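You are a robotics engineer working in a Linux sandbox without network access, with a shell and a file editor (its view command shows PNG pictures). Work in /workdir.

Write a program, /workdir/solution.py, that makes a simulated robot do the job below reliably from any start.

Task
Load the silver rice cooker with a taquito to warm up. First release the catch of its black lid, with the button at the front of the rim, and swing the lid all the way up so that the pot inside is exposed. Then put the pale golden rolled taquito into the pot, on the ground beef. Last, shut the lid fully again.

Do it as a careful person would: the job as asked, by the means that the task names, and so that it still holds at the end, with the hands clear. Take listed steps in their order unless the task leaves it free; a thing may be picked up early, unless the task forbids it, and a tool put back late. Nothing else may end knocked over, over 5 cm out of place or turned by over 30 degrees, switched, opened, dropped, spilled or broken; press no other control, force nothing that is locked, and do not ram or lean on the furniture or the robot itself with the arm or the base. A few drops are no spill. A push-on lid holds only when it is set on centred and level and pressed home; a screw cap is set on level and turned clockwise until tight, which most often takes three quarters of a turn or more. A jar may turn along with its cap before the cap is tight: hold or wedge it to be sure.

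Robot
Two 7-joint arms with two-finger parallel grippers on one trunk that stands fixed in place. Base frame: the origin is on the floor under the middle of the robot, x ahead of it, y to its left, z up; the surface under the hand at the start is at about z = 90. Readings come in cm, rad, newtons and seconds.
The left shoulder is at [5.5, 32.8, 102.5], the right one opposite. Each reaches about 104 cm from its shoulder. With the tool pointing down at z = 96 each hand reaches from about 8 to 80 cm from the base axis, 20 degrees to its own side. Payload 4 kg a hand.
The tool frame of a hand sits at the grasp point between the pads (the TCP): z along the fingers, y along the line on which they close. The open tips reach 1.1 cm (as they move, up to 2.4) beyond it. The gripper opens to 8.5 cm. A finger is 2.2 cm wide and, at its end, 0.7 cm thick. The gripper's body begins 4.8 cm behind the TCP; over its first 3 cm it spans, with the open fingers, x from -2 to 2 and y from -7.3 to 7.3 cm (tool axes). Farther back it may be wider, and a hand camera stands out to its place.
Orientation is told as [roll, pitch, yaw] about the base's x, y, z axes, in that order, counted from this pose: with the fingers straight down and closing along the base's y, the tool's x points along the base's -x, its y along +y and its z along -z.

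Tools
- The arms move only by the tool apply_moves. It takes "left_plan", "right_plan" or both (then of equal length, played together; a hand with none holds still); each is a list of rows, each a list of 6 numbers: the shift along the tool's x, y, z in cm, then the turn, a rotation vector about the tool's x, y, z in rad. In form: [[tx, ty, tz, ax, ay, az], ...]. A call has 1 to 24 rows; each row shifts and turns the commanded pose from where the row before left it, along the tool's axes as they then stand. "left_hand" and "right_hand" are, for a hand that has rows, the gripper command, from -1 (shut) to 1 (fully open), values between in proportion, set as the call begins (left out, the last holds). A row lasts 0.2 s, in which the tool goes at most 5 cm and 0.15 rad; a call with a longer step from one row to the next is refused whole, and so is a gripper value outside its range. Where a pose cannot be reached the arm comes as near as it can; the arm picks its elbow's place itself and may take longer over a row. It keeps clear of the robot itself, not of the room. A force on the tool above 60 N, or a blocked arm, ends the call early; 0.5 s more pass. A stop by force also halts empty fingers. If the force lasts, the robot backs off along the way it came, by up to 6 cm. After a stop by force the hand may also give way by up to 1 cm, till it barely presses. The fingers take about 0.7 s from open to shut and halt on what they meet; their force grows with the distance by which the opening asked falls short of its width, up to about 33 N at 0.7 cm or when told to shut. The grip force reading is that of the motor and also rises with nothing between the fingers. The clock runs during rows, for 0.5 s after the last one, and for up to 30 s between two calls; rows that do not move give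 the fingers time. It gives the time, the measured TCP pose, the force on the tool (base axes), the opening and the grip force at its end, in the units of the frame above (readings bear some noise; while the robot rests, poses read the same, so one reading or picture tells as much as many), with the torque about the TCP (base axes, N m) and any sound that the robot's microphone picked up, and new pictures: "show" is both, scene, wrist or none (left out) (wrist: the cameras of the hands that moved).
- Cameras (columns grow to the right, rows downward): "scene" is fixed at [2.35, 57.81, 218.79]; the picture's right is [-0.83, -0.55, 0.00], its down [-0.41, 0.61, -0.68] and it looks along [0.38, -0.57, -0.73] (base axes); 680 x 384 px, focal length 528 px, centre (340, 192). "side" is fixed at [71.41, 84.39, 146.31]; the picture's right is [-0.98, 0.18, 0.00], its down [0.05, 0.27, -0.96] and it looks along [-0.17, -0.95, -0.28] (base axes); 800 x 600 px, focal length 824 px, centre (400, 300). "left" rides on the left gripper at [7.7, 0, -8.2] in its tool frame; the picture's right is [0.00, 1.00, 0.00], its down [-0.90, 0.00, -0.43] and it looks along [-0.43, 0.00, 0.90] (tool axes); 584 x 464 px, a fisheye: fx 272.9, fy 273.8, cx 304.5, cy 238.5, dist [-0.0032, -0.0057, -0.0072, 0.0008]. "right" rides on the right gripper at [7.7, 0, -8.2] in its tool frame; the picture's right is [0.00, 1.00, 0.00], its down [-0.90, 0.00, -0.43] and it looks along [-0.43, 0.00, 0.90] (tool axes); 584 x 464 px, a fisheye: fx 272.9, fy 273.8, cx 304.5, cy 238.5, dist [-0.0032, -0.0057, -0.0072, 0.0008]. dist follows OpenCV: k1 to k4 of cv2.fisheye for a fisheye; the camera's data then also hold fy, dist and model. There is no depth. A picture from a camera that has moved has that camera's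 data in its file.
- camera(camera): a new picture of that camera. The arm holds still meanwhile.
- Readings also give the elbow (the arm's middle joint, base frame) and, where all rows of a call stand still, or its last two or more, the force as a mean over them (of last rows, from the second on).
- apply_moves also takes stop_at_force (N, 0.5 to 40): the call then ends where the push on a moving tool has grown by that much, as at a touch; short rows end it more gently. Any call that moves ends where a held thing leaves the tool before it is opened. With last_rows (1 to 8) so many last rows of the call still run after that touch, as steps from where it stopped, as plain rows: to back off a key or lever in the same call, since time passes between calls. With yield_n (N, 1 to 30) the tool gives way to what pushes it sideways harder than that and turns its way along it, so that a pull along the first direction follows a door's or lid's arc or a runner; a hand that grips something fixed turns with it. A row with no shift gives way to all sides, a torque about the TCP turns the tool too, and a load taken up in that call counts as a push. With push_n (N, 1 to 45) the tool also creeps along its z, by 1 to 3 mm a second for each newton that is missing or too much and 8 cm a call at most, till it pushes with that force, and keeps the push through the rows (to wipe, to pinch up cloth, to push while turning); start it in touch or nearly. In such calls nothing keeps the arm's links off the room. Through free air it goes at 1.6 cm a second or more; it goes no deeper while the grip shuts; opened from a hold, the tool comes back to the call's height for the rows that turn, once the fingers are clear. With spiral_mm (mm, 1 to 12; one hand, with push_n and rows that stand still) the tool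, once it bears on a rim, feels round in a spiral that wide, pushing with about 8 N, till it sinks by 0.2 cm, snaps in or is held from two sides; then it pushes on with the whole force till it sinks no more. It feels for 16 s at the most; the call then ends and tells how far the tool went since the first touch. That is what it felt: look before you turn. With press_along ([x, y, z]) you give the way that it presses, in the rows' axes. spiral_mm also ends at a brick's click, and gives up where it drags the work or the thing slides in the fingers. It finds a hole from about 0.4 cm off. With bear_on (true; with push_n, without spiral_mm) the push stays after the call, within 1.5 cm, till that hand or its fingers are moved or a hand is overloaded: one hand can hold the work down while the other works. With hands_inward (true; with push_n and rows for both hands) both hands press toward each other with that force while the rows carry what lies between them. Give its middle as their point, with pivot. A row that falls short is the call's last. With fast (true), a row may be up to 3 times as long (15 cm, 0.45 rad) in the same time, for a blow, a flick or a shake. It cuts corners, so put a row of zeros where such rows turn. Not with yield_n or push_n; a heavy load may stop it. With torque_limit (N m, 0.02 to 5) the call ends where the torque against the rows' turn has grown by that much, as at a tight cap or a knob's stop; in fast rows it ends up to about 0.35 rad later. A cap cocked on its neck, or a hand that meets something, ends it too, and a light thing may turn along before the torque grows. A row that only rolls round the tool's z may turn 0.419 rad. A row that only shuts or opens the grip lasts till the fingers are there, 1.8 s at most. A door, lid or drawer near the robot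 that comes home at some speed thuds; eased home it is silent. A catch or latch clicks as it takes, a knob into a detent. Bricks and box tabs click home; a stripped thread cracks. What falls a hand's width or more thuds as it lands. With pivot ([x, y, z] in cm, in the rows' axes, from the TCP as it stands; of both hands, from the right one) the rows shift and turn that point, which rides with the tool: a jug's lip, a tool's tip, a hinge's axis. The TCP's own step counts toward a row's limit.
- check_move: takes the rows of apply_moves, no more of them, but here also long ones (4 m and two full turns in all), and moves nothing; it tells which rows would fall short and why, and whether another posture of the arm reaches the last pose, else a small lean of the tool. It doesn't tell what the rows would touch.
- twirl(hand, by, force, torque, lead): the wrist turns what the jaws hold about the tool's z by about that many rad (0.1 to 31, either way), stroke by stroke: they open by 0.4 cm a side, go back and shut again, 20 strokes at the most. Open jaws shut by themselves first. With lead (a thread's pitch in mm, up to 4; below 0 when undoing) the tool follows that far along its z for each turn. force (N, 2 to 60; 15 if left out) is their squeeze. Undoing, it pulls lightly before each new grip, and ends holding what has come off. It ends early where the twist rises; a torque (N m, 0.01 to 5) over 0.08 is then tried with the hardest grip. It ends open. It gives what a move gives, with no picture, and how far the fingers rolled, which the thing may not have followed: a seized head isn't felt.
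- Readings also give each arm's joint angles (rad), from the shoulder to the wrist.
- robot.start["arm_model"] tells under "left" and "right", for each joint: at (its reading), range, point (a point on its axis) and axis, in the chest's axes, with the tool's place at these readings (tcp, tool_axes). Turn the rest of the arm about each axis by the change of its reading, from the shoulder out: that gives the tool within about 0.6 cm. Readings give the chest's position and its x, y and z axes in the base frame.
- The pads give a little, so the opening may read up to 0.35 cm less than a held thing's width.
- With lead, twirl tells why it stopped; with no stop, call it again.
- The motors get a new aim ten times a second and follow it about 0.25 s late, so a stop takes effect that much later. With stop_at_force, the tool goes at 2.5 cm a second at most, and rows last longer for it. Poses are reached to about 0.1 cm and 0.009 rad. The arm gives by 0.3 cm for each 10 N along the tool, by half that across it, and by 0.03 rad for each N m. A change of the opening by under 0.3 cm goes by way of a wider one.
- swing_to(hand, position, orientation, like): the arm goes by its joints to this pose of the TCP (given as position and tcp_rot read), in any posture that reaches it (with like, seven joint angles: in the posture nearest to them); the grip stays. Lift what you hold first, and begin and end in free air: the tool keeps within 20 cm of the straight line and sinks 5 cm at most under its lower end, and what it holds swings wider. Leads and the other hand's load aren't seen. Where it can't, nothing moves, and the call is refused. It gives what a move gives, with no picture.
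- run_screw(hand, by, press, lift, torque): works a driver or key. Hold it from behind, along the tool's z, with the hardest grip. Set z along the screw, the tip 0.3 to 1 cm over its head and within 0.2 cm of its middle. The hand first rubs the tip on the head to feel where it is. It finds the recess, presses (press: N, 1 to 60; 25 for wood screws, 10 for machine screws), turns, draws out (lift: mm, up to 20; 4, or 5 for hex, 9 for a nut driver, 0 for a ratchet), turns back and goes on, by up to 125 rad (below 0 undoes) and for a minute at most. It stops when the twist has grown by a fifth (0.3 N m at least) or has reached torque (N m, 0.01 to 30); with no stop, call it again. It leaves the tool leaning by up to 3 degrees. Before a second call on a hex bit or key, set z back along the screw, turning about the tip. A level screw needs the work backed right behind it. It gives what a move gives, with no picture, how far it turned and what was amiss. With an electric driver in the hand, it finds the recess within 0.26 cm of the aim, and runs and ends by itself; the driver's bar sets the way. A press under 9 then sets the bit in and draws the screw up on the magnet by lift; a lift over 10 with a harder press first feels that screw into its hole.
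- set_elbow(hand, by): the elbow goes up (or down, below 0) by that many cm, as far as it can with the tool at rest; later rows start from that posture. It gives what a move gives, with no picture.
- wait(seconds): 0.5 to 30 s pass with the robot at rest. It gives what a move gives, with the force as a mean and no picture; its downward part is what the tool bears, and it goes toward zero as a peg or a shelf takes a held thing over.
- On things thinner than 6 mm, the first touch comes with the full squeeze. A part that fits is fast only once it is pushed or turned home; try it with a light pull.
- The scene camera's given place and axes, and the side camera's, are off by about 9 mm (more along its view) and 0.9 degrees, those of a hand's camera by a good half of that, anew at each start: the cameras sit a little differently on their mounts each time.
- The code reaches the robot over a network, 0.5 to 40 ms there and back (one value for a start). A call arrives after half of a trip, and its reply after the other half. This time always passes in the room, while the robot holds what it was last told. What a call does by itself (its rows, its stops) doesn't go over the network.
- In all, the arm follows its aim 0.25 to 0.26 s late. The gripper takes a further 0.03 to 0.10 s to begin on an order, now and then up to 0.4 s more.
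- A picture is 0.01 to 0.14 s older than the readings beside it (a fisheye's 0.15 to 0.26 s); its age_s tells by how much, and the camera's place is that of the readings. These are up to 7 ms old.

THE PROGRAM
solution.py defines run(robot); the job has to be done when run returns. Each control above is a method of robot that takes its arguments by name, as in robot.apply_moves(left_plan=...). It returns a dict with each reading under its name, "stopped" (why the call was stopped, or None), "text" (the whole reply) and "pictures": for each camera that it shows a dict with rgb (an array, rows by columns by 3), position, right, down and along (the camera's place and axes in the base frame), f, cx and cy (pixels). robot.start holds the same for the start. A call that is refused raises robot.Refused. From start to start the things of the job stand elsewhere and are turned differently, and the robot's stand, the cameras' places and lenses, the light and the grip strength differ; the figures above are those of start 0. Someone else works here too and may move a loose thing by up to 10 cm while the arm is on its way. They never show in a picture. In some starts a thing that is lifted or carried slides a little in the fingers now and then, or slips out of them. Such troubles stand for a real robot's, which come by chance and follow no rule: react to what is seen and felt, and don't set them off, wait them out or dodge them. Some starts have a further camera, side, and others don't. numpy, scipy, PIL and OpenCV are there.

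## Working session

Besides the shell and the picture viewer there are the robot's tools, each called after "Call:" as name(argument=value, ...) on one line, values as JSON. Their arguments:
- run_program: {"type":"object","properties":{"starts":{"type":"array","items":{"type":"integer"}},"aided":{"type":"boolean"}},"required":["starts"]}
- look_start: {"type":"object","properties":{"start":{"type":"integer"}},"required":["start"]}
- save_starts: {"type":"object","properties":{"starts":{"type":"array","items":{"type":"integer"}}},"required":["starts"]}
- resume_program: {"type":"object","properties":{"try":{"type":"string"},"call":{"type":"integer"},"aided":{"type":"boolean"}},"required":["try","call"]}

Start 0 reads:
clock: 0.0
left_position: [37.4, 33.54, 112.93]
left_tcp_rot: [0.0, -0.002, 0.0]
left_wrist_force: [0.8, -0.3, -0.5]
left_torque: [-0.03, -0.02, 0.01]
left_opening: 8.55
left_grip_force: 0.1
left_joint angles: [-1.911, -0.379, -1.337, 1.567, -0.37, 1.658, -2.583]
left_elbow: [10.68, 17.72, 141.48]
right_position: [37.33, -33.56, 112.93]
right_tcp_rot: [0.002, 0.0, 0.0]
right_wrist_force: [-0.1, 0.6, 0.6]
right_torque: [0.0, -0.02, -0.01]
right_opening: 8.5
right_grip_force: 0.1
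right_joint angles: [-1.881, -0.312, -1.396, 1.569, -0.309, 1.627, -2.665]
right_elbow: [8.92, -19.98, 142.13]
chest position: [0.01, 0.02, 102.49]
chest axes: [[1.0, 0.0, 0.0], [0.0, 1.0, 0.0], [0.0, 0.0, 1.0]]
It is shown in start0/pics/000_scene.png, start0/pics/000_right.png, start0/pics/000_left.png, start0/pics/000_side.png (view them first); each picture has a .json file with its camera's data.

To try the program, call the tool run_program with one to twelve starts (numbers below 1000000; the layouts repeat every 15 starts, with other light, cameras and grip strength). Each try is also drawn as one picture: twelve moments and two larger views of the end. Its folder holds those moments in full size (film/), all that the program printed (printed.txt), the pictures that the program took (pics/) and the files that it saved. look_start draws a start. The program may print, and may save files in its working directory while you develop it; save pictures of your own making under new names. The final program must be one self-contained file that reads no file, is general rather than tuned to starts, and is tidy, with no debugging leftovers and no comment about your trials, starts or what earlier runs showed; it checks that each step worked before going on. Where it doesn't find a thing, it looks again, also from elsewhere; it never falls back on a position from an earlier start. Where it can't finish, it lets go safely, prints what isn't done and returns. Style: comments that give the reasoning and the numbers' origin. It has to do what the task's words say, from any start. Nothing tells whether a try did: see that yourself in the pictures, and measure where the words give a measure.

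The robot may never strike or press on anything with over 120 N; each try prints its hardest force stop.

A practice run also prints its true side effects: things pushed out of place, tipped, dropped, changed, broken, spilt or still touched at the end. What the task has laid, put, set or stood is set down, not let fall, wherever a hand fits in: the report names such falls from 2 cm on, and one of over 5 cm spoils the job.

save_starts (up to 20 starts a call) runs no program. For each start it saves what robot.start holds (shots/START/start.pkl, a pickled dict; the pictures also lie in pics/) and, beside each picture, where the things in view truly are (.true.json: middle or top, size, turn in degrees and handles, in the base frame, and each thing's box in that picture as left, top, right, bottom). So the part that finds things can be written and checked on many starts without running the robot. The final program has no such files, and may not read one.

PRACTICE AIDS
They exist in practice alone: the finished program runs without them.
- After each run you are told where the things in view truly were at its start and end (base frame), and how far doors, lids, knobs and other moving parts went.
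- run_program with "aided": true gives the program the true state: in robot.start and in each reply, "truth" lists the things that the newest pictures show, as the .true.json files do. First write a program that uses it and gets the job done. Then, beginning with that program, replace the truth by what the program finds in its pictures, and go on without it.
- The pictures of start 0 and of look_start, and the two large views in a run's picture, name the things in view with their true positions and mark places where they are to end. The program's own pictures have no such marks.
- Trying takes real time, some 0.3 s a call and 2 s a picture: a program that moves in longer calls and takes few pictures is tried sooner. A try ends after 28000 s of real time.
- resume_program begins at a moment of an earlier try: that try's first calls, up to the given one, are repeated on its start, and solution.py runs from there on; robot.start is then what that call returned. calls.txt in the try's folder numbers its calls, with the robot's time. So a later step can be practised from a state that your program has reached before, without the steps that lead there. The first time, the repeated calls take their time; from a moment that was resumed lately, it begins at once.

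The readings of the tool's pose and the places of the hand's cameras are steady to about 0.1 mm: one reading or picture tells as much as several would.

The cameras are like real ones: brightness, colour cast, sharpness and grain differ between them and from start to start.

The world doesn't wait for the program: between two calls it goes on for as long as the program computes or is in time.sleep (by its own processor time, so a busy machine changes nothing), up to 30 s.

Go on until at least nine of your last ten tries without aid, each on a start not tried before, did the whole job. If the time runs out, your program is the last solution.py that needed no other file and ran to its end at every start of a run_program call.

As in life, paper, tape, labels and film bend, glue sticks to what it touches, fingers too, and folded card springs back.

```bash
cd /workdir; ls -laR . | head -50; cat start0/pics/*.json; nproc; free -g; python3 -c "import cv2, scipy, numpy; print(cv2.__version__, scipy.__version__, numpy.__version__)"; pip list 2>/dev/null | head -80
```

```text
.:
total 16
drwxr-xr-x  4 agent agent 4096 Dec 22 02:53 .
drwxr-xr-x 22 root  root  4096 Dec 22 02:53 ..
drwxr-xr-x  2 agent agent 4096 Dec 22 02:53 pics
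drwxr-xr-x  3 agent agent 4096 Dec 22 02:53 start0

./pics:
total 8
drwxr-xr-x 2 agent agent 4096 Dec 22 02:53 .
drwxr-xr-x 4 agent agent 4096 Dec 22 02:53 ..

./start0:
total 12
drwxr-xr-x 3 agent agent 4096 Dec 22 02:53 .
drwxr-xr-x 4 agent agent 4096 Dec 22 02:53 ..
drwxr-xr-x 2 agent agent 4096 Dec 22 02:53 pics

./start0/pics:
total 1904
drwxr-xr-x 2 agent agent   4096 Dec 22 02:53 .
drwxr-xr-x 3 agent agent   4096 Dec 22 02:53 ..
-rw-r--r-- 1 agent agent    270 Jan  1  1970 000_left.json
-rw-r--r-- 1 agent agent 452366 Jan  1  1970 000_left.png
-rw-r--r-- 1 agent agent    273 Jan  1  1970 000_right.json
-rw-r--r-- 1 agent agent 421064 Jan  1  1970 000_right.png
-rw-r--r-- 1 agent agent    195 Jan  1  1970 000_scene.json
-rw-r--r-- 1 agent agent 364249 Jan  1  1970 000_scene.png
-rw-r--r-- 1 agent agent    195 Jan  1  1970 000_side.json
-rw-r--r-- 1 agent agent 680489 Jan  1  1970 000_side.png
{"position": [29.74, 33.62, 121.0], "right": [0.0007, 1.0, 0.0026], "down": [0.9018, -0.0017, 0.4323], "along": [0.4323, 0.0021, -0.9018], "f": 272.9, "cx": 304.5, "cy": 238.5, "fy": 273.8, "dist": [-0.0032, -0.0057, -0.0072, 0.0008], "model": "fisheye", "age_s": 0.182}{"position": [29.75, -33.58, 121.09], "right": [-0.0004, 1.0, 0.0036], "down": [0.9023, -0.0012, 0.4311], "along": [0.4311, 0.0034, -0.9023], "f": 272.9, "cx": 304.5, "cy": 238.5, "fy": 273.8, "dist": [-0.0032, -0.0057, -0.0072, 0.0008], "model": "fisheye", "age_s": 0.233}{"position": [2.35, 57.81, 218.79], "right": [-0.8319, -0.5549, 0.0], "down": [-0.4062, 0.6089, -0.6813], "along": [0.3781, -0.5668, -0.732], "f": 527.5, "cx": 340.0, "cy": 192.0, "age_s": 0.097}{"position": [71.41, 84.39, 146.31], "right": [-0.984, 0.1779, 0.0], "down": [0.0495, 0.2737, -0.9605], "along": [-0.1709, -0.9452, -0.2781], "f": 824.2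, "cx": 400.0, "cy": 300.0, "age_s": 0.111}2
               total        used        free      shared  buff/cache   available
Mem:               3           0           3           0           0           3
Swap:              0           0           0
4.12.0 1.16.1 2.3.5
```

View /workdir/start0/pics/000_scene.png

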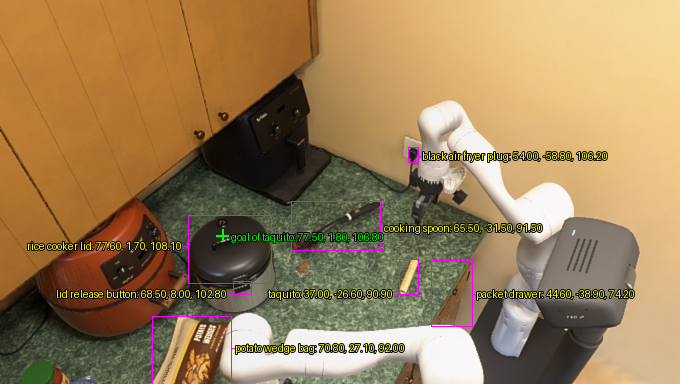

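View /workdir/start0/pics/000_side.png

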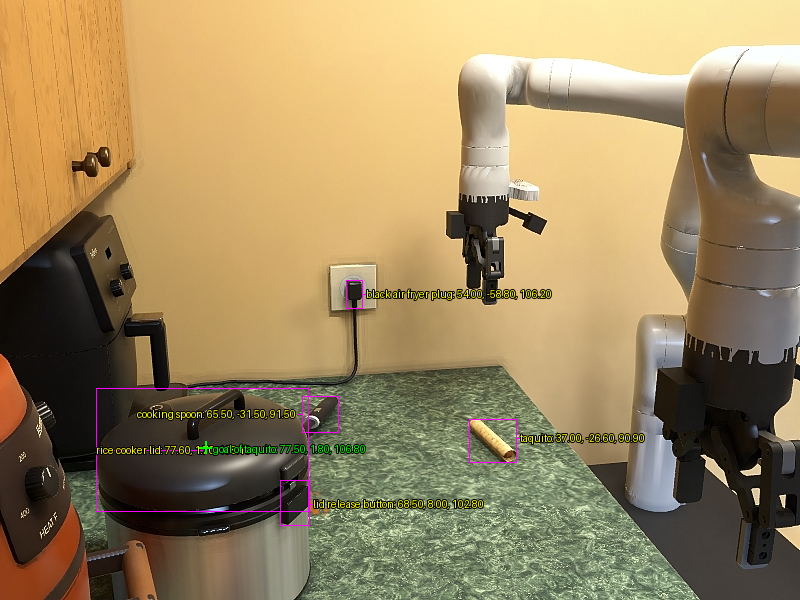

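View /workdir/start0/pics/000_left.png

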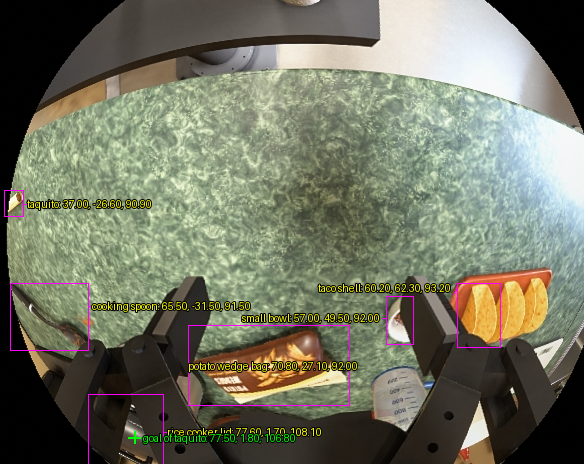

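View /workdir/start0/pics/000_right.png

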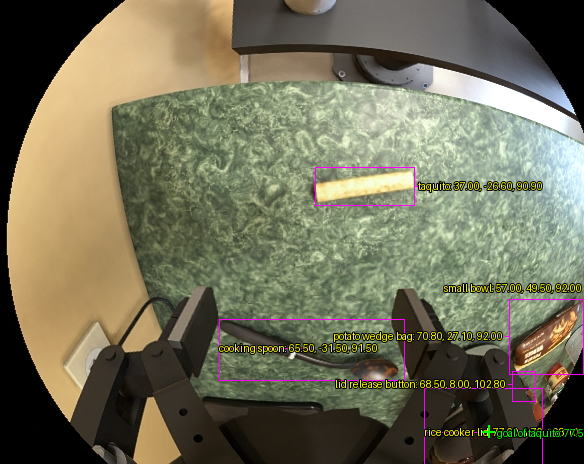

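Call:
save_starts(starts=[0,1,2,3,4,5,6,7,8,9,10,11,12,13,14,15,16,17,18,19])

```text
shots/0: start.pkl, pics/000_scene.true.json, pics/000_right.true.json, pics/000_left.true.json, pics/000_side.true.json
shots/1: start.pkl, pics/000_scene.true.json, pics/000_right.true.json, pics/000_left.true.json, pics/000_side.true.json
shots/2: start.pkl, pics/000_scene.true.json, pics/000_right.true.json, pics/000_left.true.json, pics/000_side.true.json
shots/3: start.pkl, pics/000_scene.true.json, pics/000_right.true.json, pics/000_left.true.json, pics/000_side.true.json
shots/4: start.pkl, pics/000_scene.true.json, pics/000_right.true.json, pics/000_left.true.json, pics/000_side.true.json
shots/5: start.pkl, pics/000_scene.true.json, pics/000_right.true.json, pics/000_left.true.json, pics/000_side.true.json
shots/6: start.pkl, pics/000_scene.true.json, pics/000_right.true.json, pics/000_left.true.json, pics/000_side.true.json
shots/7: start.pkl, pics/000_scene.true.json, pics/000_right.true.json, pics/000_left.true.json, pics/000_side.true.json
shots/8: start.pkl, pics/000_scene.true.json, pics/000_right.true.json, pics/000_left.true.json, pics/000_side.true.json
shots/9: start.pkl, pics/000_scene.true.json, pics/000_right.true.json, pics/000_left.true.json, pics/000_side.true.json
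shots/10: start.pkl, pics/000_scene.true.json, pics/000_right.true.json, pics/000_left.true.json, pics/000_side.true.json
shots/11: start.pkl, pics/000_scene.true.json, pics/000_right.true.json, pics/000_left.true.json, pics/000_side.true.json
shots/12: start.pkl, pics/000_scene.true.json, pics/000_right.true.json, pics/000_left.true.json, pics/000_side.true.json
shots/13: start.pkl, pics/000_scene.true.json, pics/000_right.true.json, pics/000_left.true.json, pics/000_side.true.json
shots/14: start.pkl, pics/000_scene.true.json, pics/000_right.true.json, pics/000_left.true.json, pics/000_side.true.json
shots/15: start.pkl, pics/000_scene.true.json, pics/000_right.true.json, pics/000_left.true.json, pics/000_side.true.json
shots/16: start.pkl, pics/000_scene.true.json, pics/000_right.true.json, pics/000_left.true.json, pics/000_side.true.json
shots/17: start.pkl, pics/000_scene.true.json, pics/000_right.true.json, pics/000_left.true.json, pics/000_side.true.json
shots/18: start.pkl, pics/000_scene.true.json, pics/000_right.true.json, pics/000_left.true.json, pics/000_side.true.json
shots/19: start.pkl, pics/000_scene.true.json, pics/000_right.true.json, pics/000_left.true.json, pics/000_side.true.json
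```

```bash
cd /workdir; ls -R shots/0; cat shots/0/pics/000_scene.true.json; echo; python3 -c "
import pickle
s=pickle.load(open('shots/0/start.pkl','rb'))
for k,v in s.items():
    if k=='pictures':
        for c,p in v.items(): print(c,{a:(b if a!='rgb' else b.shape) for a,b in p.items()})
    else: print(k,':',v)
"
```

```text
shots/0:
pics
start.pkl

shots/0/pics:
000_left.json
000_left.png
000_left.true.json
000_right.json
000_right.png
000_right.true.json
000_scene.json
000_scene.png
000_scene.true.json
000_side.json
000_side.png
000_side.true.json
{"time_s": 0.0, "things": [{"name": "rice cooker lid", "centre": [77.6, 1.7, 108.1], "handles": [[76.0, 2.9, 112.3]], "moves": "turns", "axis": [0.57, 0.82, 0.0], "pivot": [86.5, -4.4, 105.7], "now": 1.2, "shut_open": [0.0, 91.0], "box": [188, 215, 271, 283]}, {"name": "taquito", "centre": [37.0, -26.6, 90.9], "size": [11.6, 2.0, 1.8], "yaw": -80.0, "tilt": 0, "foot_top_z": [90.0, 91.8], "box": [399, 259, 418, 294]}, {"name": "black air fryer plug", "centre": [54.0, -58.8, 106.2], "size": [2.6, 4.9, 4.3], "yaw": -180.0, "tilt": 90, "foot_top_z": [103.8, 108.7], "box": [408, 147, 418, 162]}, {"name": "small bowl", "centre": [57.0, 49.5, 92.0], "size": [8.4, 8.2, 4.1], "yaw": -90.0, "tilt": 0, "foot_top_z": [90.0, 94.1]}, {"name": "cooking spoon", "centre": [65.5, -31.5, 91.5], "size": [33.3, 6.4, 3.1], "yaw": 68.0, "tilt": 0, "foot_top_z": [89.9, 93.1], "box": [291, 201, 380, 250]}, {"name": "packet drawer", "centre": [44.6, -38.9, 74.2], "handles": [[25.8, -38.9, 76.5]], "moves": "slides", "axis": [-1.0, 0.0, 0.0], "now": 0.0, "shut_open": [0.0, 34.0], "box": [431, 260, 472, 326]}, {"name": "potato wedge bag", "centre": [70.8, 27.1, 92.0], "corners": [[83.0, 19.8, 92.2], [73.3, 41.1, 92.4], [58.6, 34.3, 93.0], [68.4,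 13.1, 92.9]], "top_z": 94.7, "box": [152, 316, 231, 384]}, {"name": "lid release button", "centre": [68.5, 8.0, 102.8], "handles": [[68.1, 8.3, 102.8]], "moves": "slides", "axis": [0.82, -0.57, 0.0], "now": -0.0, "shut_open": [0.0, 0.4], "box": [233, 281, 251, 294]}, {"name": "taco shell", "centre": [60.2, 62.3, 93.2], "size": [12.8, 4.9, 5.4], "yaw": 4.0, "tilt": 0, "foot_top_z": [90.5, 95.9]}]}
stopped : None
text : clock: 0.0
left_position: [37.4, 33.54, 112.93]
left_tcp_rot: [0.0, -0.002, 0.0]
left_wrist_force: [0.8, -0.3, -0.5]
left_torque: [-0.03, -0.02, 0.01]
left_opening: 8.55
left_grip_force: 0.1
left_joint angles: [-1.911, -0.379, -1.337, 1.567, -0.37, 1.658, -2.583]
left_elbow: [10.68, 17.72, 141.48]
right_position: [37.33, -33.56, 112.93]
right_tcp_rot: [0.002, 0.0, 0.0]
right_wrist_force: [-0.1, 0.6, 0.6]
right_torque: [0.0, -0.02, -0.01]
right_opening: 8.5
right_grip_force: 0.1
right_joint angles: [-1.881, -0.312, -1.396, 1.569, -0.309, 1.627, -2.665]
right_elbow: [8.92, -19.98, 142.13]
chest position: [0.01, 0.02, 102.49]
chest axes: [[1.0, 0.0, 0.0], [0.0, 1.0, 0.0], [0.0, 0.0, 1.0]]
clock : 0.0
left_position : [37.4, 33.54, 112.93]
left_tcp_rot : [0.0, -0.002, 0.0]
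left_wrist_force : [0.8, -0.3, -0.5]
left_torque : [-0.03, -0.02, 0.01]
left_opening : 8.55
left_grip_force : 0.1
left_joint angles : [-1.911, -0.379, -1.337, 1.567, -0.37, 1.658, -2.583]
left_elbow : [10.68, 17.72, 141.48]
right_position : [37.33, -33.56, 112.93]
right_tcp_rot : [0.002, 0.0, 0.0]
right_wrist_force : [-0.1, 0.6, 0.6]
right_torque : [0.0, -0.02, -0.01]
right_opening : 8.5
right_grip_force : 0.1
right_joint angles : [-1.881, -0.312, -1.396, 1.569, -0.309, 1.627, -2.665]
right_elbow : [8.92, -19.98, 142.13]
chest position : [0.01, 0.02, 102.49]
chest axes : [[1.0, 0.0, 0.0], [0.0, 1.0, 0.0], [0.0, 0.0, 1.0]]
scene {'position': array([  2.35,  57.81, 218.79]), 'right': array([-0.8319, -0.5549,  0.    ]), 'down': array([-0.4062,  0.6089, -0.6813]), 'along': array([ 0.3781, -0.5668, -0.732 ]), 'f': 527.5, 'cx': 340.0, 'cy': 192.0, 'age_s': 0.097, 'rgb': (384, 680, 3)}
right {'position': array([ 29.75, -33.58, 121.09]), 'right': array([-4.0e-04,  1.0e+00,  3.6e-03]), 'down': array([ 0.9023, -0.0012,  0.4311]), 'along': array([ 0.4311,  0.0034, -0.9023]), 'f': 272.9, 'cx': 304.5, 'cy': 238.5, 'fy': 273.8, 'dist': array([-0.0032, -0.0057, -0.0072,  0.0008]), 'model': 'fisheye', 'age_s': 0.233, 'rgb': (464, 584, 3)}
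left {'position': array([ 29.74,  33.62, 121.  ]), 'right': array([7.0e-04, 1.0e+00, 2.6e-03]), 'down': array([ 0.9018, -0.0017,  0.4323]), 'along': array([ 0.4323,  0.0021, -0.9018]), 'f': 272.9, 'cx': 304.5, 'cy': 238.5, 'fy': 273.8, 'dist': array([-0.0032, -0.0057, -0.0072,  0.0008]), 'model': 'fisheye', 'age_s': 0.182, 'rgb': (464, 584, 3)}
side {'position': array([ 71.41,  84.39, 146.31]), 'right': array([-0.984 ,  0.1779,  0.    ]), 'down': array([ 0.0495,  0.2737, -0.9605]), 'along': array([-0.1709, -0.9452, -0.2781]), 'f': 824.2, 'cx': 400.0, 'cy': 300.0, 'age_s': 0.111, 'rgb': (600, 800, 3)}
arm_model : {'left': {'at': [-1.91148, -0.37804, -1.3371, 1.56818, -0.36949, 1.65736, -2.58344], 'range': [[-3.05433, 3.05433], [-2.19911, 2.19911], [-3.05433, 3.05433], [0.03491, 2.53073], [-3.05433, 3.05433], [-2.04204, 2.04204], [-3.05433, 3.05433]], 'point': [[6.0, 33.0, -12.84], [5.49, 32.82, 0.0], [7.49, 25.29, 19.55], [10.41, 17.48, 38.88], [28.36, 27.97, 40.48], [37.33, 33.53, 41.41], [37.36, 33.52, 24.67]], 'axis': [[0.0, 0.0, -1.0], [-0.9425, -0.3341, 0.0], [0.1233, -0.3478, 0.9294], [-0.5203, 0.7748, 0.359], [0.8453, 0.5269, 0.0879], [-0.5289, 0.8487, -0.0008], [0.0016, 0.0001, -1.0]], 'slides': [False, False, False, False, False, False, False], 'tcp': [37.39, 33.52, 10.46], 'tool_axes': [[-1.0, 0.0008, -0.0016], [0.0007, 1.0, 0.0001], [0.0016, 0.0001, -1.0]]}, 'right': {'at': [-1.88164, -0.31259, -1.39679, 1.5687, -0.30962, 1.62665, -2.66582], 'range': [[-3.05433, 3.05433], [-2.19911, 2.19911], [-3.05433, 3.05433], [0.03491, 2.53073], [-3.05433, 3.05433], [-2.04204, 2.04204], [-3.05433, 3.05433]], 'point': [[6.0, -33.0, -12.84], [5.49, -32.84, 0.0], [6.86, -26.48, 20.02], [9.13, -19.78, 39.84], [27.91, -28.79, 40.8], [37.32, -33.62, 41.39], [37.33, -33.58, 24.64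]], 'axis': [[0.0, 0.0, 1.0], [0.9521, -0.3059, 0.0], [-0.0941, -0.2928, -0.9515], [0.4515, 0.8393, -0.3029], [-0.8875, 0.4575, -0.0553], [0.4581, 0.8889, 0.0014], [-0.0002, -0.0015, 1.0]], 'slides': [False, False, False, False, False, False, False], 'tcp': [37.34, -33.56, 10.44], 'tool_axes': [[-1.0, 0.0001, -0.0002], [0.0001, 1.0, 0.0015], [0.0002, 0.0015, -1.0]]}}
```

```bash
cd /workdir; cat > tab.py <<'E'
import json,glob,pickle,numpy as np
for s in range(20):
    T={}
    for f in glob.glob(f'shots/{s}/pics/*.true.json'):
        for t in json.load(open(f))['things']: T.setdefault(t['name'],t)
    st=pickle.load(open(f'shots/{s}/start.pkl','rb'))
    l=T['rice cooker lid'];b=T.get('lid release button');q=T.get('taquito')
    print(s,'lid',l['centre'],'piv',l['pivot'],'yaw',round(np.degrees(np.arctan2(b['axis'][1],b['axis'][0])),1),l['now'],l['shut_open'],'btn',b['handles'][0],'tq',q['centre'],q['size'],q['yaw'],list(st['pictures']))
    print('    ',st['left_position'],st['right_position'],st['chest position'],st['pictures']['scene']['position'],st['pictures']['scene']['f'], st['pictures']['scene']['rgb'].shape, st['pictures']['left']['f'])
    print('    ',{k:v['centre'] for k,v in T.items() if k not in('rice cooker lid','lid release button','taquito')})
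E
python3 tab.py
python3 -c "
from PIL import Image
for k in range(2):
  W=Image.new('RGB',(680*3,384*3))
  for i in range(9):
    W.paste(Image.open(f'shots/{k*9+i}/pics/000_scene.png'),((i%3)*680,(i//3)*384))
  W.save(f'm{k}.png')
"
```

```text
0 lid [77.6, 1.7, 108.1] piv [86.5, -4.4, 105.7] yaw -34.8 1.2 [0.0, 91.0] btn [68.1, 8.3, 102.8] tq [37.0, -26.6, 90.9] [11.6, 2.0, 1.8] -80.0 ['scene', 'right', 'left', 'side']
     [37.4, 33.54, 112.93] [37.33, -33.56, 112.93] [0.01, 0.02, 102.49] [  2.35  57.81 218.79] 527.5 (384, 680, 3) 272.9
     {'black air fryer plug': [54.0, -58.8, 106.2], 'small bowl': [57.0, 49.5, 92.0], 'cooking spoon': [65.5, -31.5, 91.5], 'packet drawer': [44.6, -38.9, 74.2], 'potato wedge bag': [70.8, 27.1, 92.0], 'taco shell': [60.2, 62.3, 93.2]}
1 lid [72.6, 6.7, 108.1] piv [81.5, 0.6, 105.7] yaw -34.8 1.2 [0.0, 91.0] btn [63.1, 13.3, 102.8] tq [30.9, -1.4, 90.9] [11.6, 2.0, 1.8] -47.0 ['scene', 'right', 'left', 'side']
     [37.35, 33.54, 112.95] [37.39, -33.53, 112.94] [0.01, -0.01, 102.47] [ 41.11  55.8  189.89] 527.5 (384, 680, 3) 272.9
     {'black air fryer plug': [49.0, -53.8, 106.2], 'cooking spoon': [60.5, -26.5, 91.5], 'small bowl': [52.0, 54.5, 92.0], 'potato wedge bag': [65.8, 32.1, 92.0], 'taco shell': [55.2, 67.3, 93.2]}
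2 lid [77.6, 6.7, 108.1] piv [86.5, 0.6, 105.7] yaw -34.8 1.2 [0.0, 91.0] btn [68.1, 13.3, 102.8] tq [42.1, 10.3, 90.9] [11.6, 2.0, 1.8] 13.0 ['scene', 'right', 'left', 'side']
     [37.34, 33.54, 112.91] [49.9, -33.53, 112.97] [-0.01, 0.0, 102.46] [  9.26  56.67 218.32] 527.5 (384, 680, 3) 272.9
     {'black air fryer plug': [54.0, -53.8, 106.2], 'cooking spoon': [65.5, -26.5, 91.5], 'small bowl': [57.0, 54.5, 92.0], 'potato wedge bag': [70.8, 32.1, 92.0], 'black air fryer heat dial': [91.1, -31.8, 114.9], 'cook button': [71.0, -2.1, 96.3], 'warm button': [74.3, -3.7, 96.3], 'black air fryer timer dial': [91.1, -41.8, 114.9], 'black air fryer cord': [83.6, -53.2, 91.7]}
3 lid [72.6, 6.7, 108.1] piv [81.5, 0.6, 105.7] yaw -34.8 1.2 [0.0, 91.0] btn [63.1, 13.3, 102.8] tq [43.0, 17.0, 90.9] [11.6, 2.0, 1.8] 68.0 ['scene', 'right', 'left', 'side']
     [37.38, 33.56, 112.94] [49.91, -33.51, 112.98] [0.0, -0.0, 102.46] [ 13.55  34.69 186.98] 354.7 (384, 680, 3) 272.9
     {'black air fryer plug': [49.0, -53.8, 106.2], 'cooking spoon': [60.5, -26.5, 91.5], 'small bowl': [52.0, 54.5, 92.0], 'potato wedge bag': [65.8, 32.1, 92.0], 'black air fryer heat dial': [86.1, -31.8, 114.9], 'black air fryer timer dial': [86.1, -41.8, 114.9], 'cook button': [66.0, -2.1, 96.3], 'warm button': [69.3, -3.7, 96.3], 'black air fryer cord': [78.6, -53.2, 91.7], 'taco shell': [55.2, 67.3, 93.2]}
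4 lid [77.6, 1.7, 108.1] piv [86.5, -4.4, 105.7] yaw -34.8 1.2 [0.0, 91.0] btn [68.1, 8.3, 102.8] tq [35.5, 2.9, 90.9] [11.6, 2.0, 1.8] 152.0 ['scene', 'right', 'left', 'side']
     [37.35, 33.52, 112.89] [37.35, -33.53, 112.92] [0.03, -0.01, 102.47] [ 51.61  71.18 175.98] 527.5 (384, 680, 3) 272.9
     {'black air fryer plug': [54.0, -58.8, 106.2], 'small bowl': [57.0, 49.5, 92.0], 'cooking spoon': [65.5, -31.5, 91.5], 'potato wedge bag': [70.8, 27.1, 92.0], 'taco shell': [60.2, 62.3, 93.2]}
5 lid [77.6, 6.7, 108.1] piv [86.5, 0.6, 105.7] yaw -34.8 1.2 [0.0, 91.0] btn [68.1, 13.3, 102.8] tq [39.7, 5.4, 90.9] [11.6, 2.0, 1.8] 17.0 ['scene', 'right', 'left', 'side']
     [37.36, 33.54, 112.93] [37.35, -33.54, 112.91] [0.01, 0.0, 102.48] [ 39.36  53.68 188.44] 527.5 (384, 680, 3) 272.9
     {'black air fryer plug': [54.0, -53.8, 106.2], 'cooking spoon': [65.5, -26.5, 91.5], 'small bowl': [57.0, 54.5, 92.0], 'potato wedge bag': [70.8, 32.1, 92.0]}
6 lid [77.6, 6.7, 108.1] piv [86.5, 0.6, 105.7] yaw -34.8 1.2 [0.0, 91.0] btn [68.1, 13.3, 102.8] tq [50.8, 15.2, 90.9] [11.6, 2.0, 1.8] 117.0 ['scene', 'right', 'left', 'side']
     [37.38, 33.54, 112.94] [37.33, -33.56, 112.92] [-0.01, -0.0, 102.49] [ 27.22 -39.43 186.79] 527.5 (384, 680, 3) 272.9
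     {'black air fryer plug': [54.0, -53.8, 106.2], 'cooking spoon': [65.5, -26.5, 91.5], 'small bowl': [57.0, 54.5, 92.0], 'potato wedge bag': [70.8, 32.1, 92.0]}
7 lid [82.6, 6.7, 108.1] piv [91.5, 0.6, 105.7] yaw -34.8 1.2 [0.0, 91.0] btn [73.1, 13.3, 102.8] tq [54.3, 15.5, 90.9] [11.6, 2.0, 1.8] 70.0 ['scene', 'right', 'left', 'side']
     [37.4, 33.51, 112.94] [37.34, -33.56, 112.92] [-0.0, 0.02, 102.47] [ 32.62  58.25 173.41] 379.4 (384, 680, 3) 272.9
     {'black air fryer plug': [59.0, -53.8, 106.2], 'cooking spoon': [70.5, -26.5, 91.5], 'small bowl': [62.0, 54.5, 92.0], 'potato wedge bag': [75.8, 32.1, 92.0]}
8 lid [82.6, 6.7, 108.1] piv [91.5, 0.6, 105.7] yaw -34.8 1.2 [0.0, 91.0] btn [73.1, 13.3, 102.8] tq [41.7, -8.8, 90.9] [11.6, 2.0, 1.8] -6.0 ['scene', 'right', 'left', 'side']
     [37.38, 33.54, 112.96] [49.87, -33.52, 112.97] [0.0, -0.01, 102.48] [ 48.69  74.61 169.36] 527.5 (384, 680, 3) 272.9
     {'black air fryer plug': [59.0, -53.8, 106.2], 'cooking spoon': [70.5, -26.5, 91.5], 'small bowl': [62.0, 54.5, 92.0], 'packet drawer': [49.6, -33.9, 74.2], 'potato wedge bag': [75.8, 32.1, 92.0]}
9 lid [72.6, 11.7, 108.1] piv [81.5, 5.6, 105.7] yaw -34.8 1.2 [0.0, 91.0] btn [63.1, 18.3, 102.8] tq [27.1, -0.4, 90.9] [11.6, 2.0, 1.8] 106.0 ['scene', 'right', 'left', 'side']
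     [37.34, 33.54, 112.93] [37.4, -33.51, 112.95] [-0.0, -0.0, 102.48] [-12.1  112.65 228.97] 527.5 (384, 680, 3) 272.9
     {'black air fryer plug': [49.0, -48.8, 106.2], 'cooking spoon': [60.5, -21.5, 91.5], 'potato wedge bag': [65.8, 37.1, 92.0], 'small bowl': [52.0, 59.5, 92.0], 'packet drawer': [39.6, -28.9, 74.2], 'linen drawer': [39.6, 13.4, 74.2], 'rice cooker': [73.0, 11.4, 98.2]}Traceback (most recent call last):
  File "/workdir/tab.py", line 8, in <module>
    print(s,'lid',l['centre'],'piv',l['pivot'],'yaw',round(np.degrees(np.arctan2(b['axis'][1],b['axis'][0])),1),l['now'],l['shut_open'],'btn',b['handles'][0],'tq',q['centre'],q['size'],q['yaw'],list(st['pictures']))
                                                                                 ~^^^^^^^^
TypeError: 'NoneType' object is not subscriptable
```

View /workdir/m0.png

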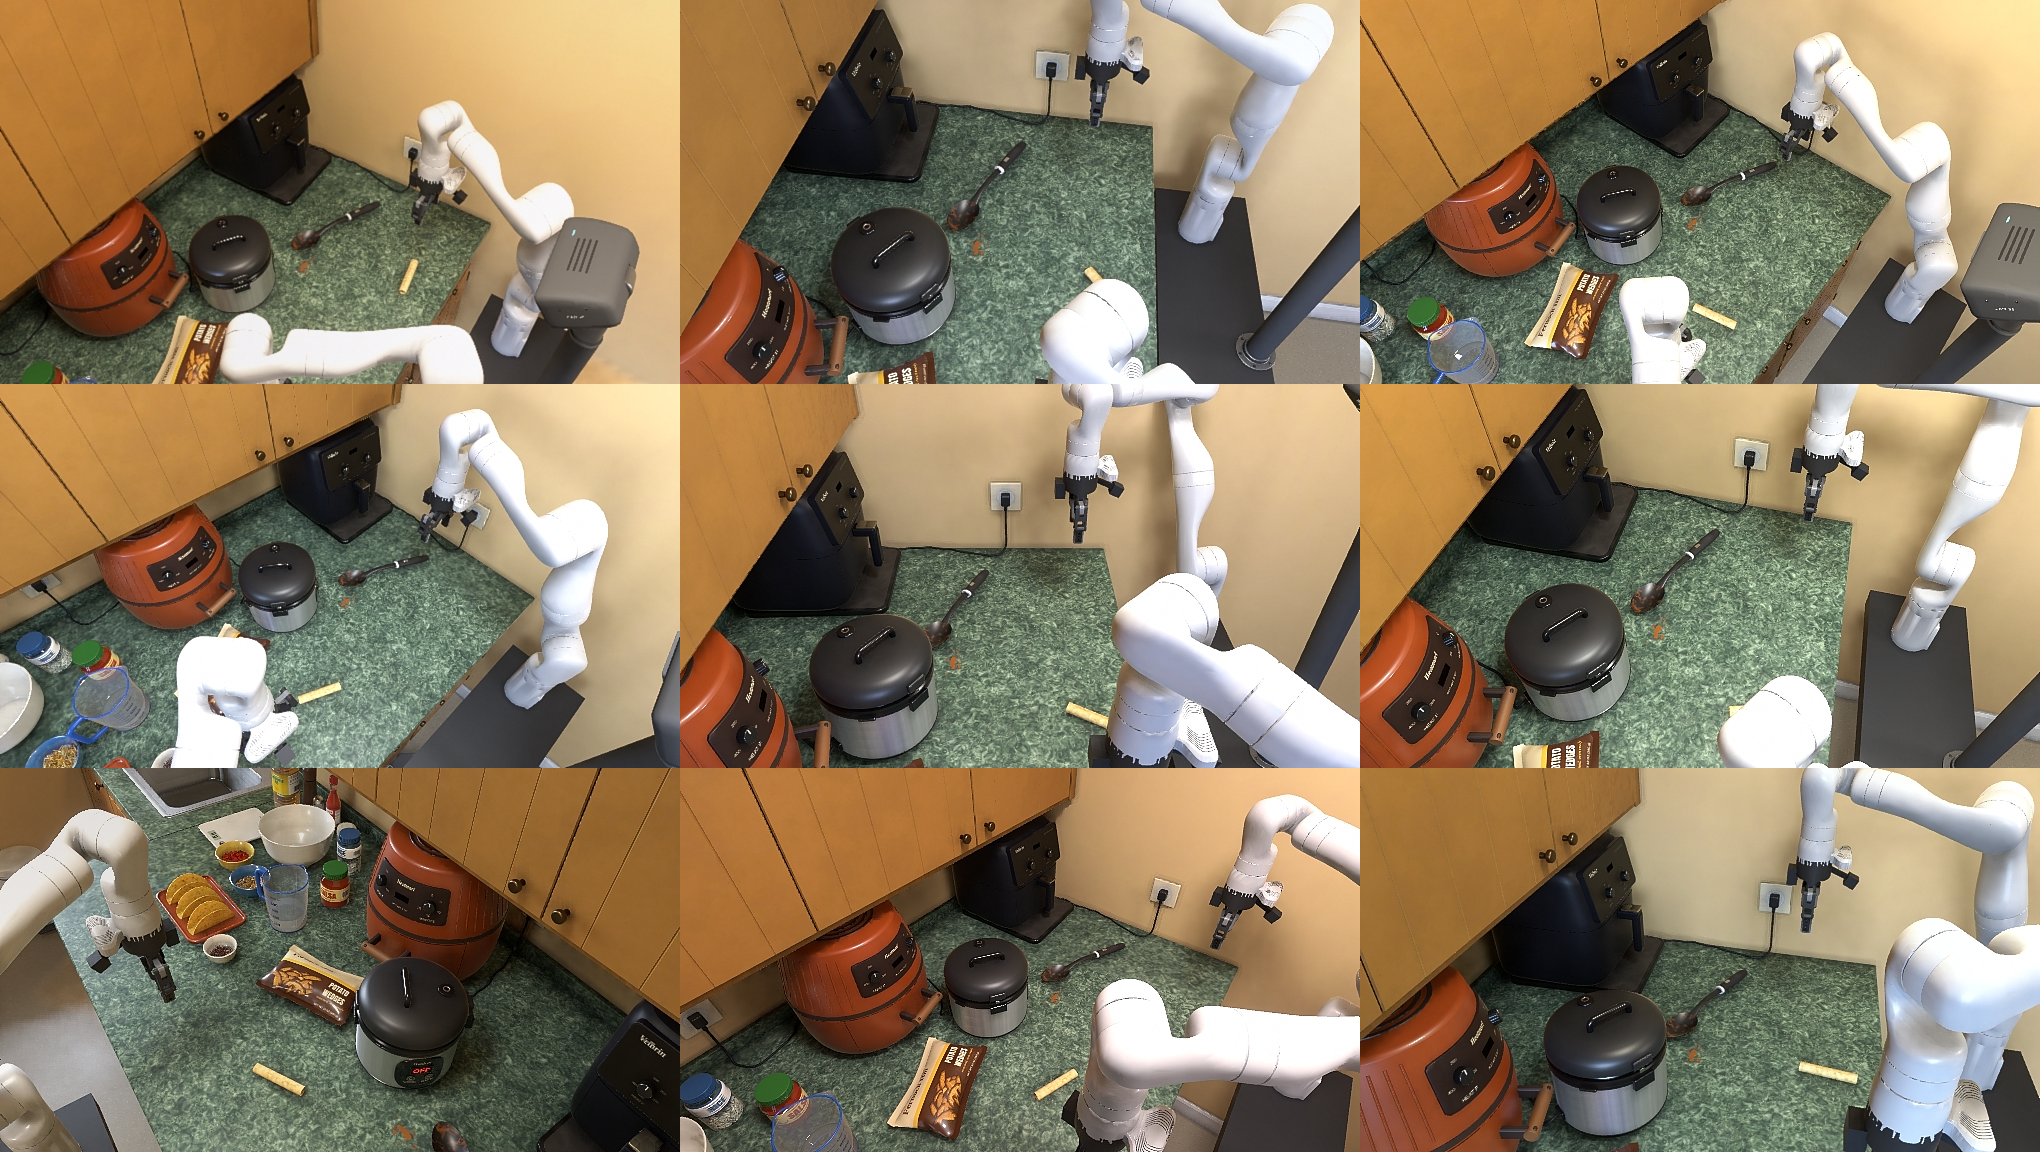

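View /workdir/m1.png

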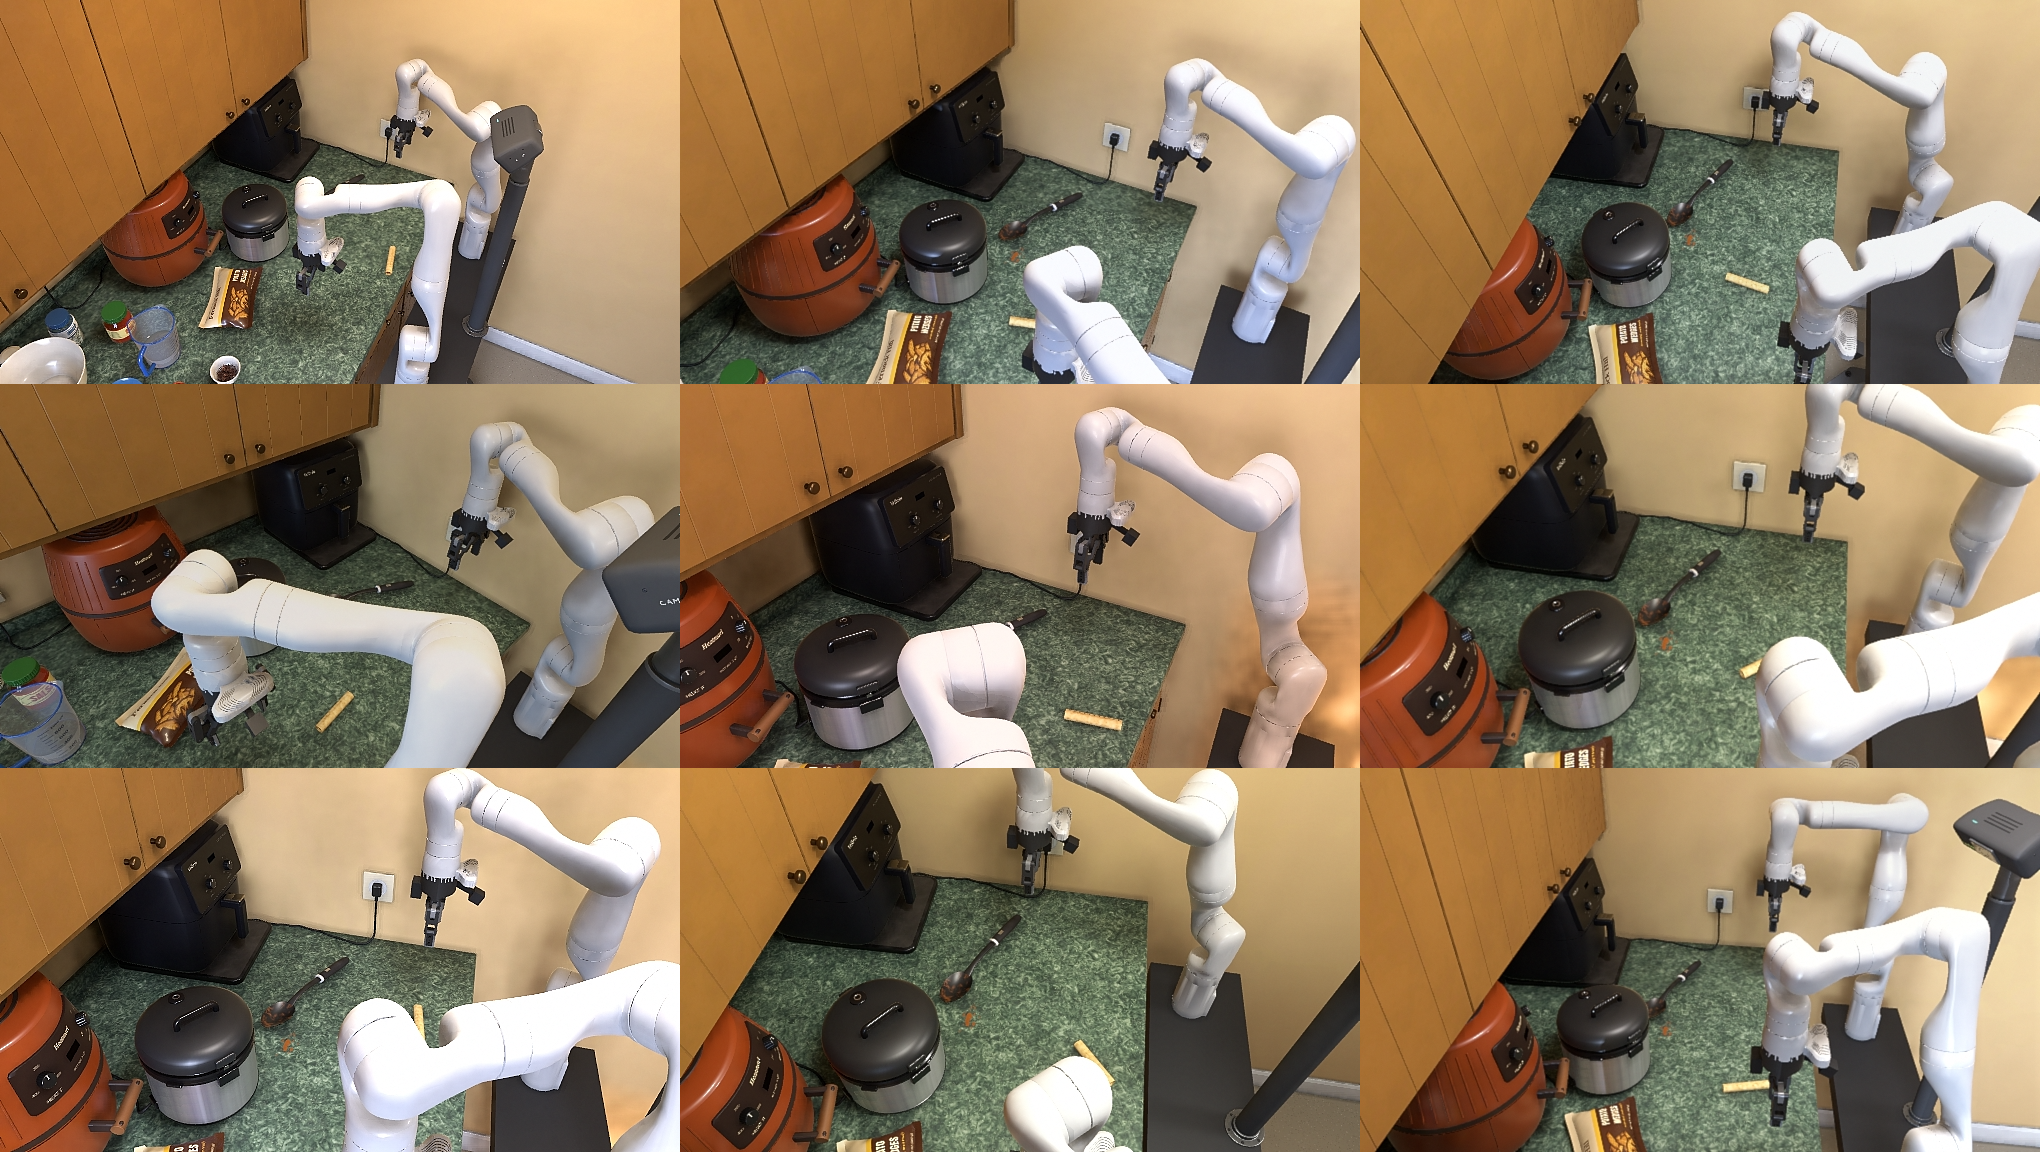

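```bash
cd /workdir; cat > tab.py <<'E'
import json,glob,pickle,numpy as np,sys
for s in range(20):
    T={}
    for f in glob.glob(f'shots/{s}/pics/*.true.json'):
        for t in json.load(open(f))['things']: T.setdefault(t['name'],t)
    st=pickle.load(open(f'shots/{s}/start.pkl','rb'))
    l=T.get('rice cooker lid',{});b=T.get('lid release button',{});q=T.get('taquito',{})
    print(s,'lid',l.get('centre'),'piv',l.get('pivot'),l.get('axis'),'btn',b.get('handles'),'tq',q.get('centre'),q.get('yaw'),st['right_position'][0], st['left_position'][0], st['pictures']['side']['position'])
    if 'rice cooker' in T: print(T['rice cooker'])
E
python3 tab.py
python3 -c "
from PIL import Image
W=Image.new('RGB',(800*2,600*2))
for k,i in enumerate([1,2,6,9]):
    W.paste(Image.open(f'shots/{i}/pics/000_side.png'),((k%2)*800,(k//2)*600))
W.save('m0.png')
"
```

```text
0 lid [77.6, 1.7, 108.1] piv [86.5, -4.4, 105.7] [0.57, 0.82, 0.0] btn [[68.1, 8.3, 102.8]] tq [37.0, -26.6, 90.9] -80.0 37.33 37.4 [ 71.41  84.39 146.31]
1 lid [72.6, 6.7, 108.1] piv [81.5, 0.6, 105.7] [0.57, 0.82, 0.0] btn [[63.1, 13.3, 102.8]] tq [30.9, -1.4, 90.9] -47.0 37.39 37.35 [ 20.92 118.9  152.63]
2 lid [77.6, 6.7, 108.1] piv [86.5, 0.6, 105.7] [0.57, 0.82, 0.0] btn [[68.1, 13.3, 102.8]] tq [42.1, 10.3, 90.9] 13.0 49.9 37.34 [ 69.09 116.06 158.08]
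3 lid [72.6, 6.7, 108.1] piv [81.5, 0.6, 105.7] [0.57, 0.82, 0.0] btn [[63.1, 13.3, 102.8]] tq [43.0, 17.0, 90.9] 68.0 49.91 37.38 [ 52.78  81.49 146.59]
4 lid [77.6, 1.7, 108.1] piv [86.5, -4.4, 105.7] [0.57, 0.82, 0.0] btn [[68.1, 8.3, 102.8]] tq [35.5, 2.9, 90.9] 152.0 37.35 37.35 [ 37.73 122.64 148.15]
5 lid [77.6, 6.7, 108.1] piv [86.5, 0.6, 105.7] [0.57, 0.82, 0.0] btn [[68.1, 13.3, 102.8]] tq [39.7, 5.4, 90.9] 17.0 37.35 37.36 [ 37.96 115.27 163.22]
6 lid [77.6, 6.7, 108.1] piv [86.5, 0.6, 105.7] [0.57, 0.82, 0.0] btn [[68.1, 13.3, 102.8]] tq [50.8, 15.2, 90.9] 117.0 37.33 37.38 [ 53.    79.86 147.43]
7 lid [82.6, 6.7, 108.1] piv [91.5, 0.6, 105.7] [0.57, 0.82, 0.0] btn [[73.1, 13.3, 102.8]] tq [54.3, 15.5, 90.9] 70.0 37.34 37.4 [ 70.   115.66 152.3 ]
8 lid [82.6, 6.7, 108.1] piv [91.5, 0.6, 105.7] [0.57, 0.82, 0.0] btn [[73.1, 13.3, 102.8]] tq [41.7, -8.8, 90.9] -6.0 49.87 37.38 [-23.07  92.13 151.3 ]
9 lid [72.6, 11.7, 108.1] piv [81.5, 5.6, 105.7] [0.57, 0.82, 0.0] btn [[63.1, 18.3, 102.8]] tq [27.1, -0.4, 90.9] 106.0 37.4 37.34 [ 56.84  89.9  137.58]
{'name': 'rice cooker', 'centre': [73.0, 11.4, 98.2], 'size': [22.5, 23.0, 16.4], 'yaw': -124.0, 'tilt': 0, 'foot_top_z': [90.0, 106.3], 'box': [70, 449, 281, 600]}
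10 lid [82.6, 1.7, 108.1] piv [91.5, -4.4, 105.7] [0.57, 0.82, 0.0] btn None tq [54.8, 5.7, 90.9] -161.0 37.33 37.36 [ 38.99  82.01 130.65]
11 lid [82.6, 6.7, 108.1] piv [91.5, 0.6, 105.7] [0.57, 0.82, 0.0] btn [[73.1, 13.3, 102.8]] tq [51.7, 3.3, 90.9] -10.0 49.89 37.38 [ 79.98  82.16 139.35]
12 lid [72.6, 11.7, 108.1] piv [81.5, 5.6, 105.7] [0.57, 0.82, 0.0] btn [[63.1, 18.3, 102.8]] tq [37.1, 11.7, 90.9] -82.0 37.38 37.39 [ 62.51  84.21 142.43]
{'name': 'rice cooker', 'centre': [73.0, 11.4, 98.2], 'size': [22.5, 23.0, 16.4], 'yaw': -124.0, 'tilt': 0, 'foot_top_z': [90.0, 106.3], 'box': [89, 434, 306, 600]}
13 lid [82.6, 6.7, 108.1] piv [91.5, 0.6, 105.7] [0.57, 0.82, 0.0] btn [[73.1, 13.3, 102.8]] tq [39.5, -12.6, 90.9] -168.0 49.89 37.33 [ 76.7   87.4  136.45]
14 lid [77.6, 1.7, 108.1] piv [86.5, -4.4, 105.7] [0.57, 0.82, 0.0] btn [[68.1, 8.3, 102.8]] tq [42.6, -11.7, 90.9] 44.0 37.35 37.39 [-13.24 141.67 165.98]
15 lid [77.6, 1.7, 108.1] piv [86.5, -4.4, 105.7] [0.57, 0.82, 0.0] btn [[68.1, 8.3, 102.8]] tq [37.0, -26.6, 90.9] -80.0 37.4 37.37 [  4.11 113.6  146.5 ]
16 lid [72.6, 6.7, 108.1] piv [81.5, 0.6, 105.7] [0.57, 0.82, 0.0] btn [[63.1, 13.3, 102.8]] tq [30.9, -1.4, 90.9] -47.0 49.89 37.34 [ 48.47 159.81 163.9 ]
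17 lid [77.6, 6.7, 108.1] piv [86.5, 0.6, 105.7] [0.57, 0.82, 0.0] btn [[68.1, 13.3, 102.8]] tq [42.1, 10.3, 90.9] 13.0 37.36 37.35 [-80.04 146.51 197.15]
18 lid [72.6, 6.7, 108.1] piv [81.5, 0.6, 105.7] [0.57, 0.82, 0.0] btn [[63.1, 13.3, 102.8]] tq [43.0, 17.0, 90.9] 68.0 37.39 37.36 [ 63.83  81.01 145.47]
19 lid [77.6, 1.7, 108.1] piv [86.5, -4.4, 105.7] [0.57, 0.82, 0.0] btn [[68.1, 8.3, 102.8]] tq [35.5, 2.9, 90.9] 152.0 37.37 37.39 [ 15.21  83.23 134.85]
```

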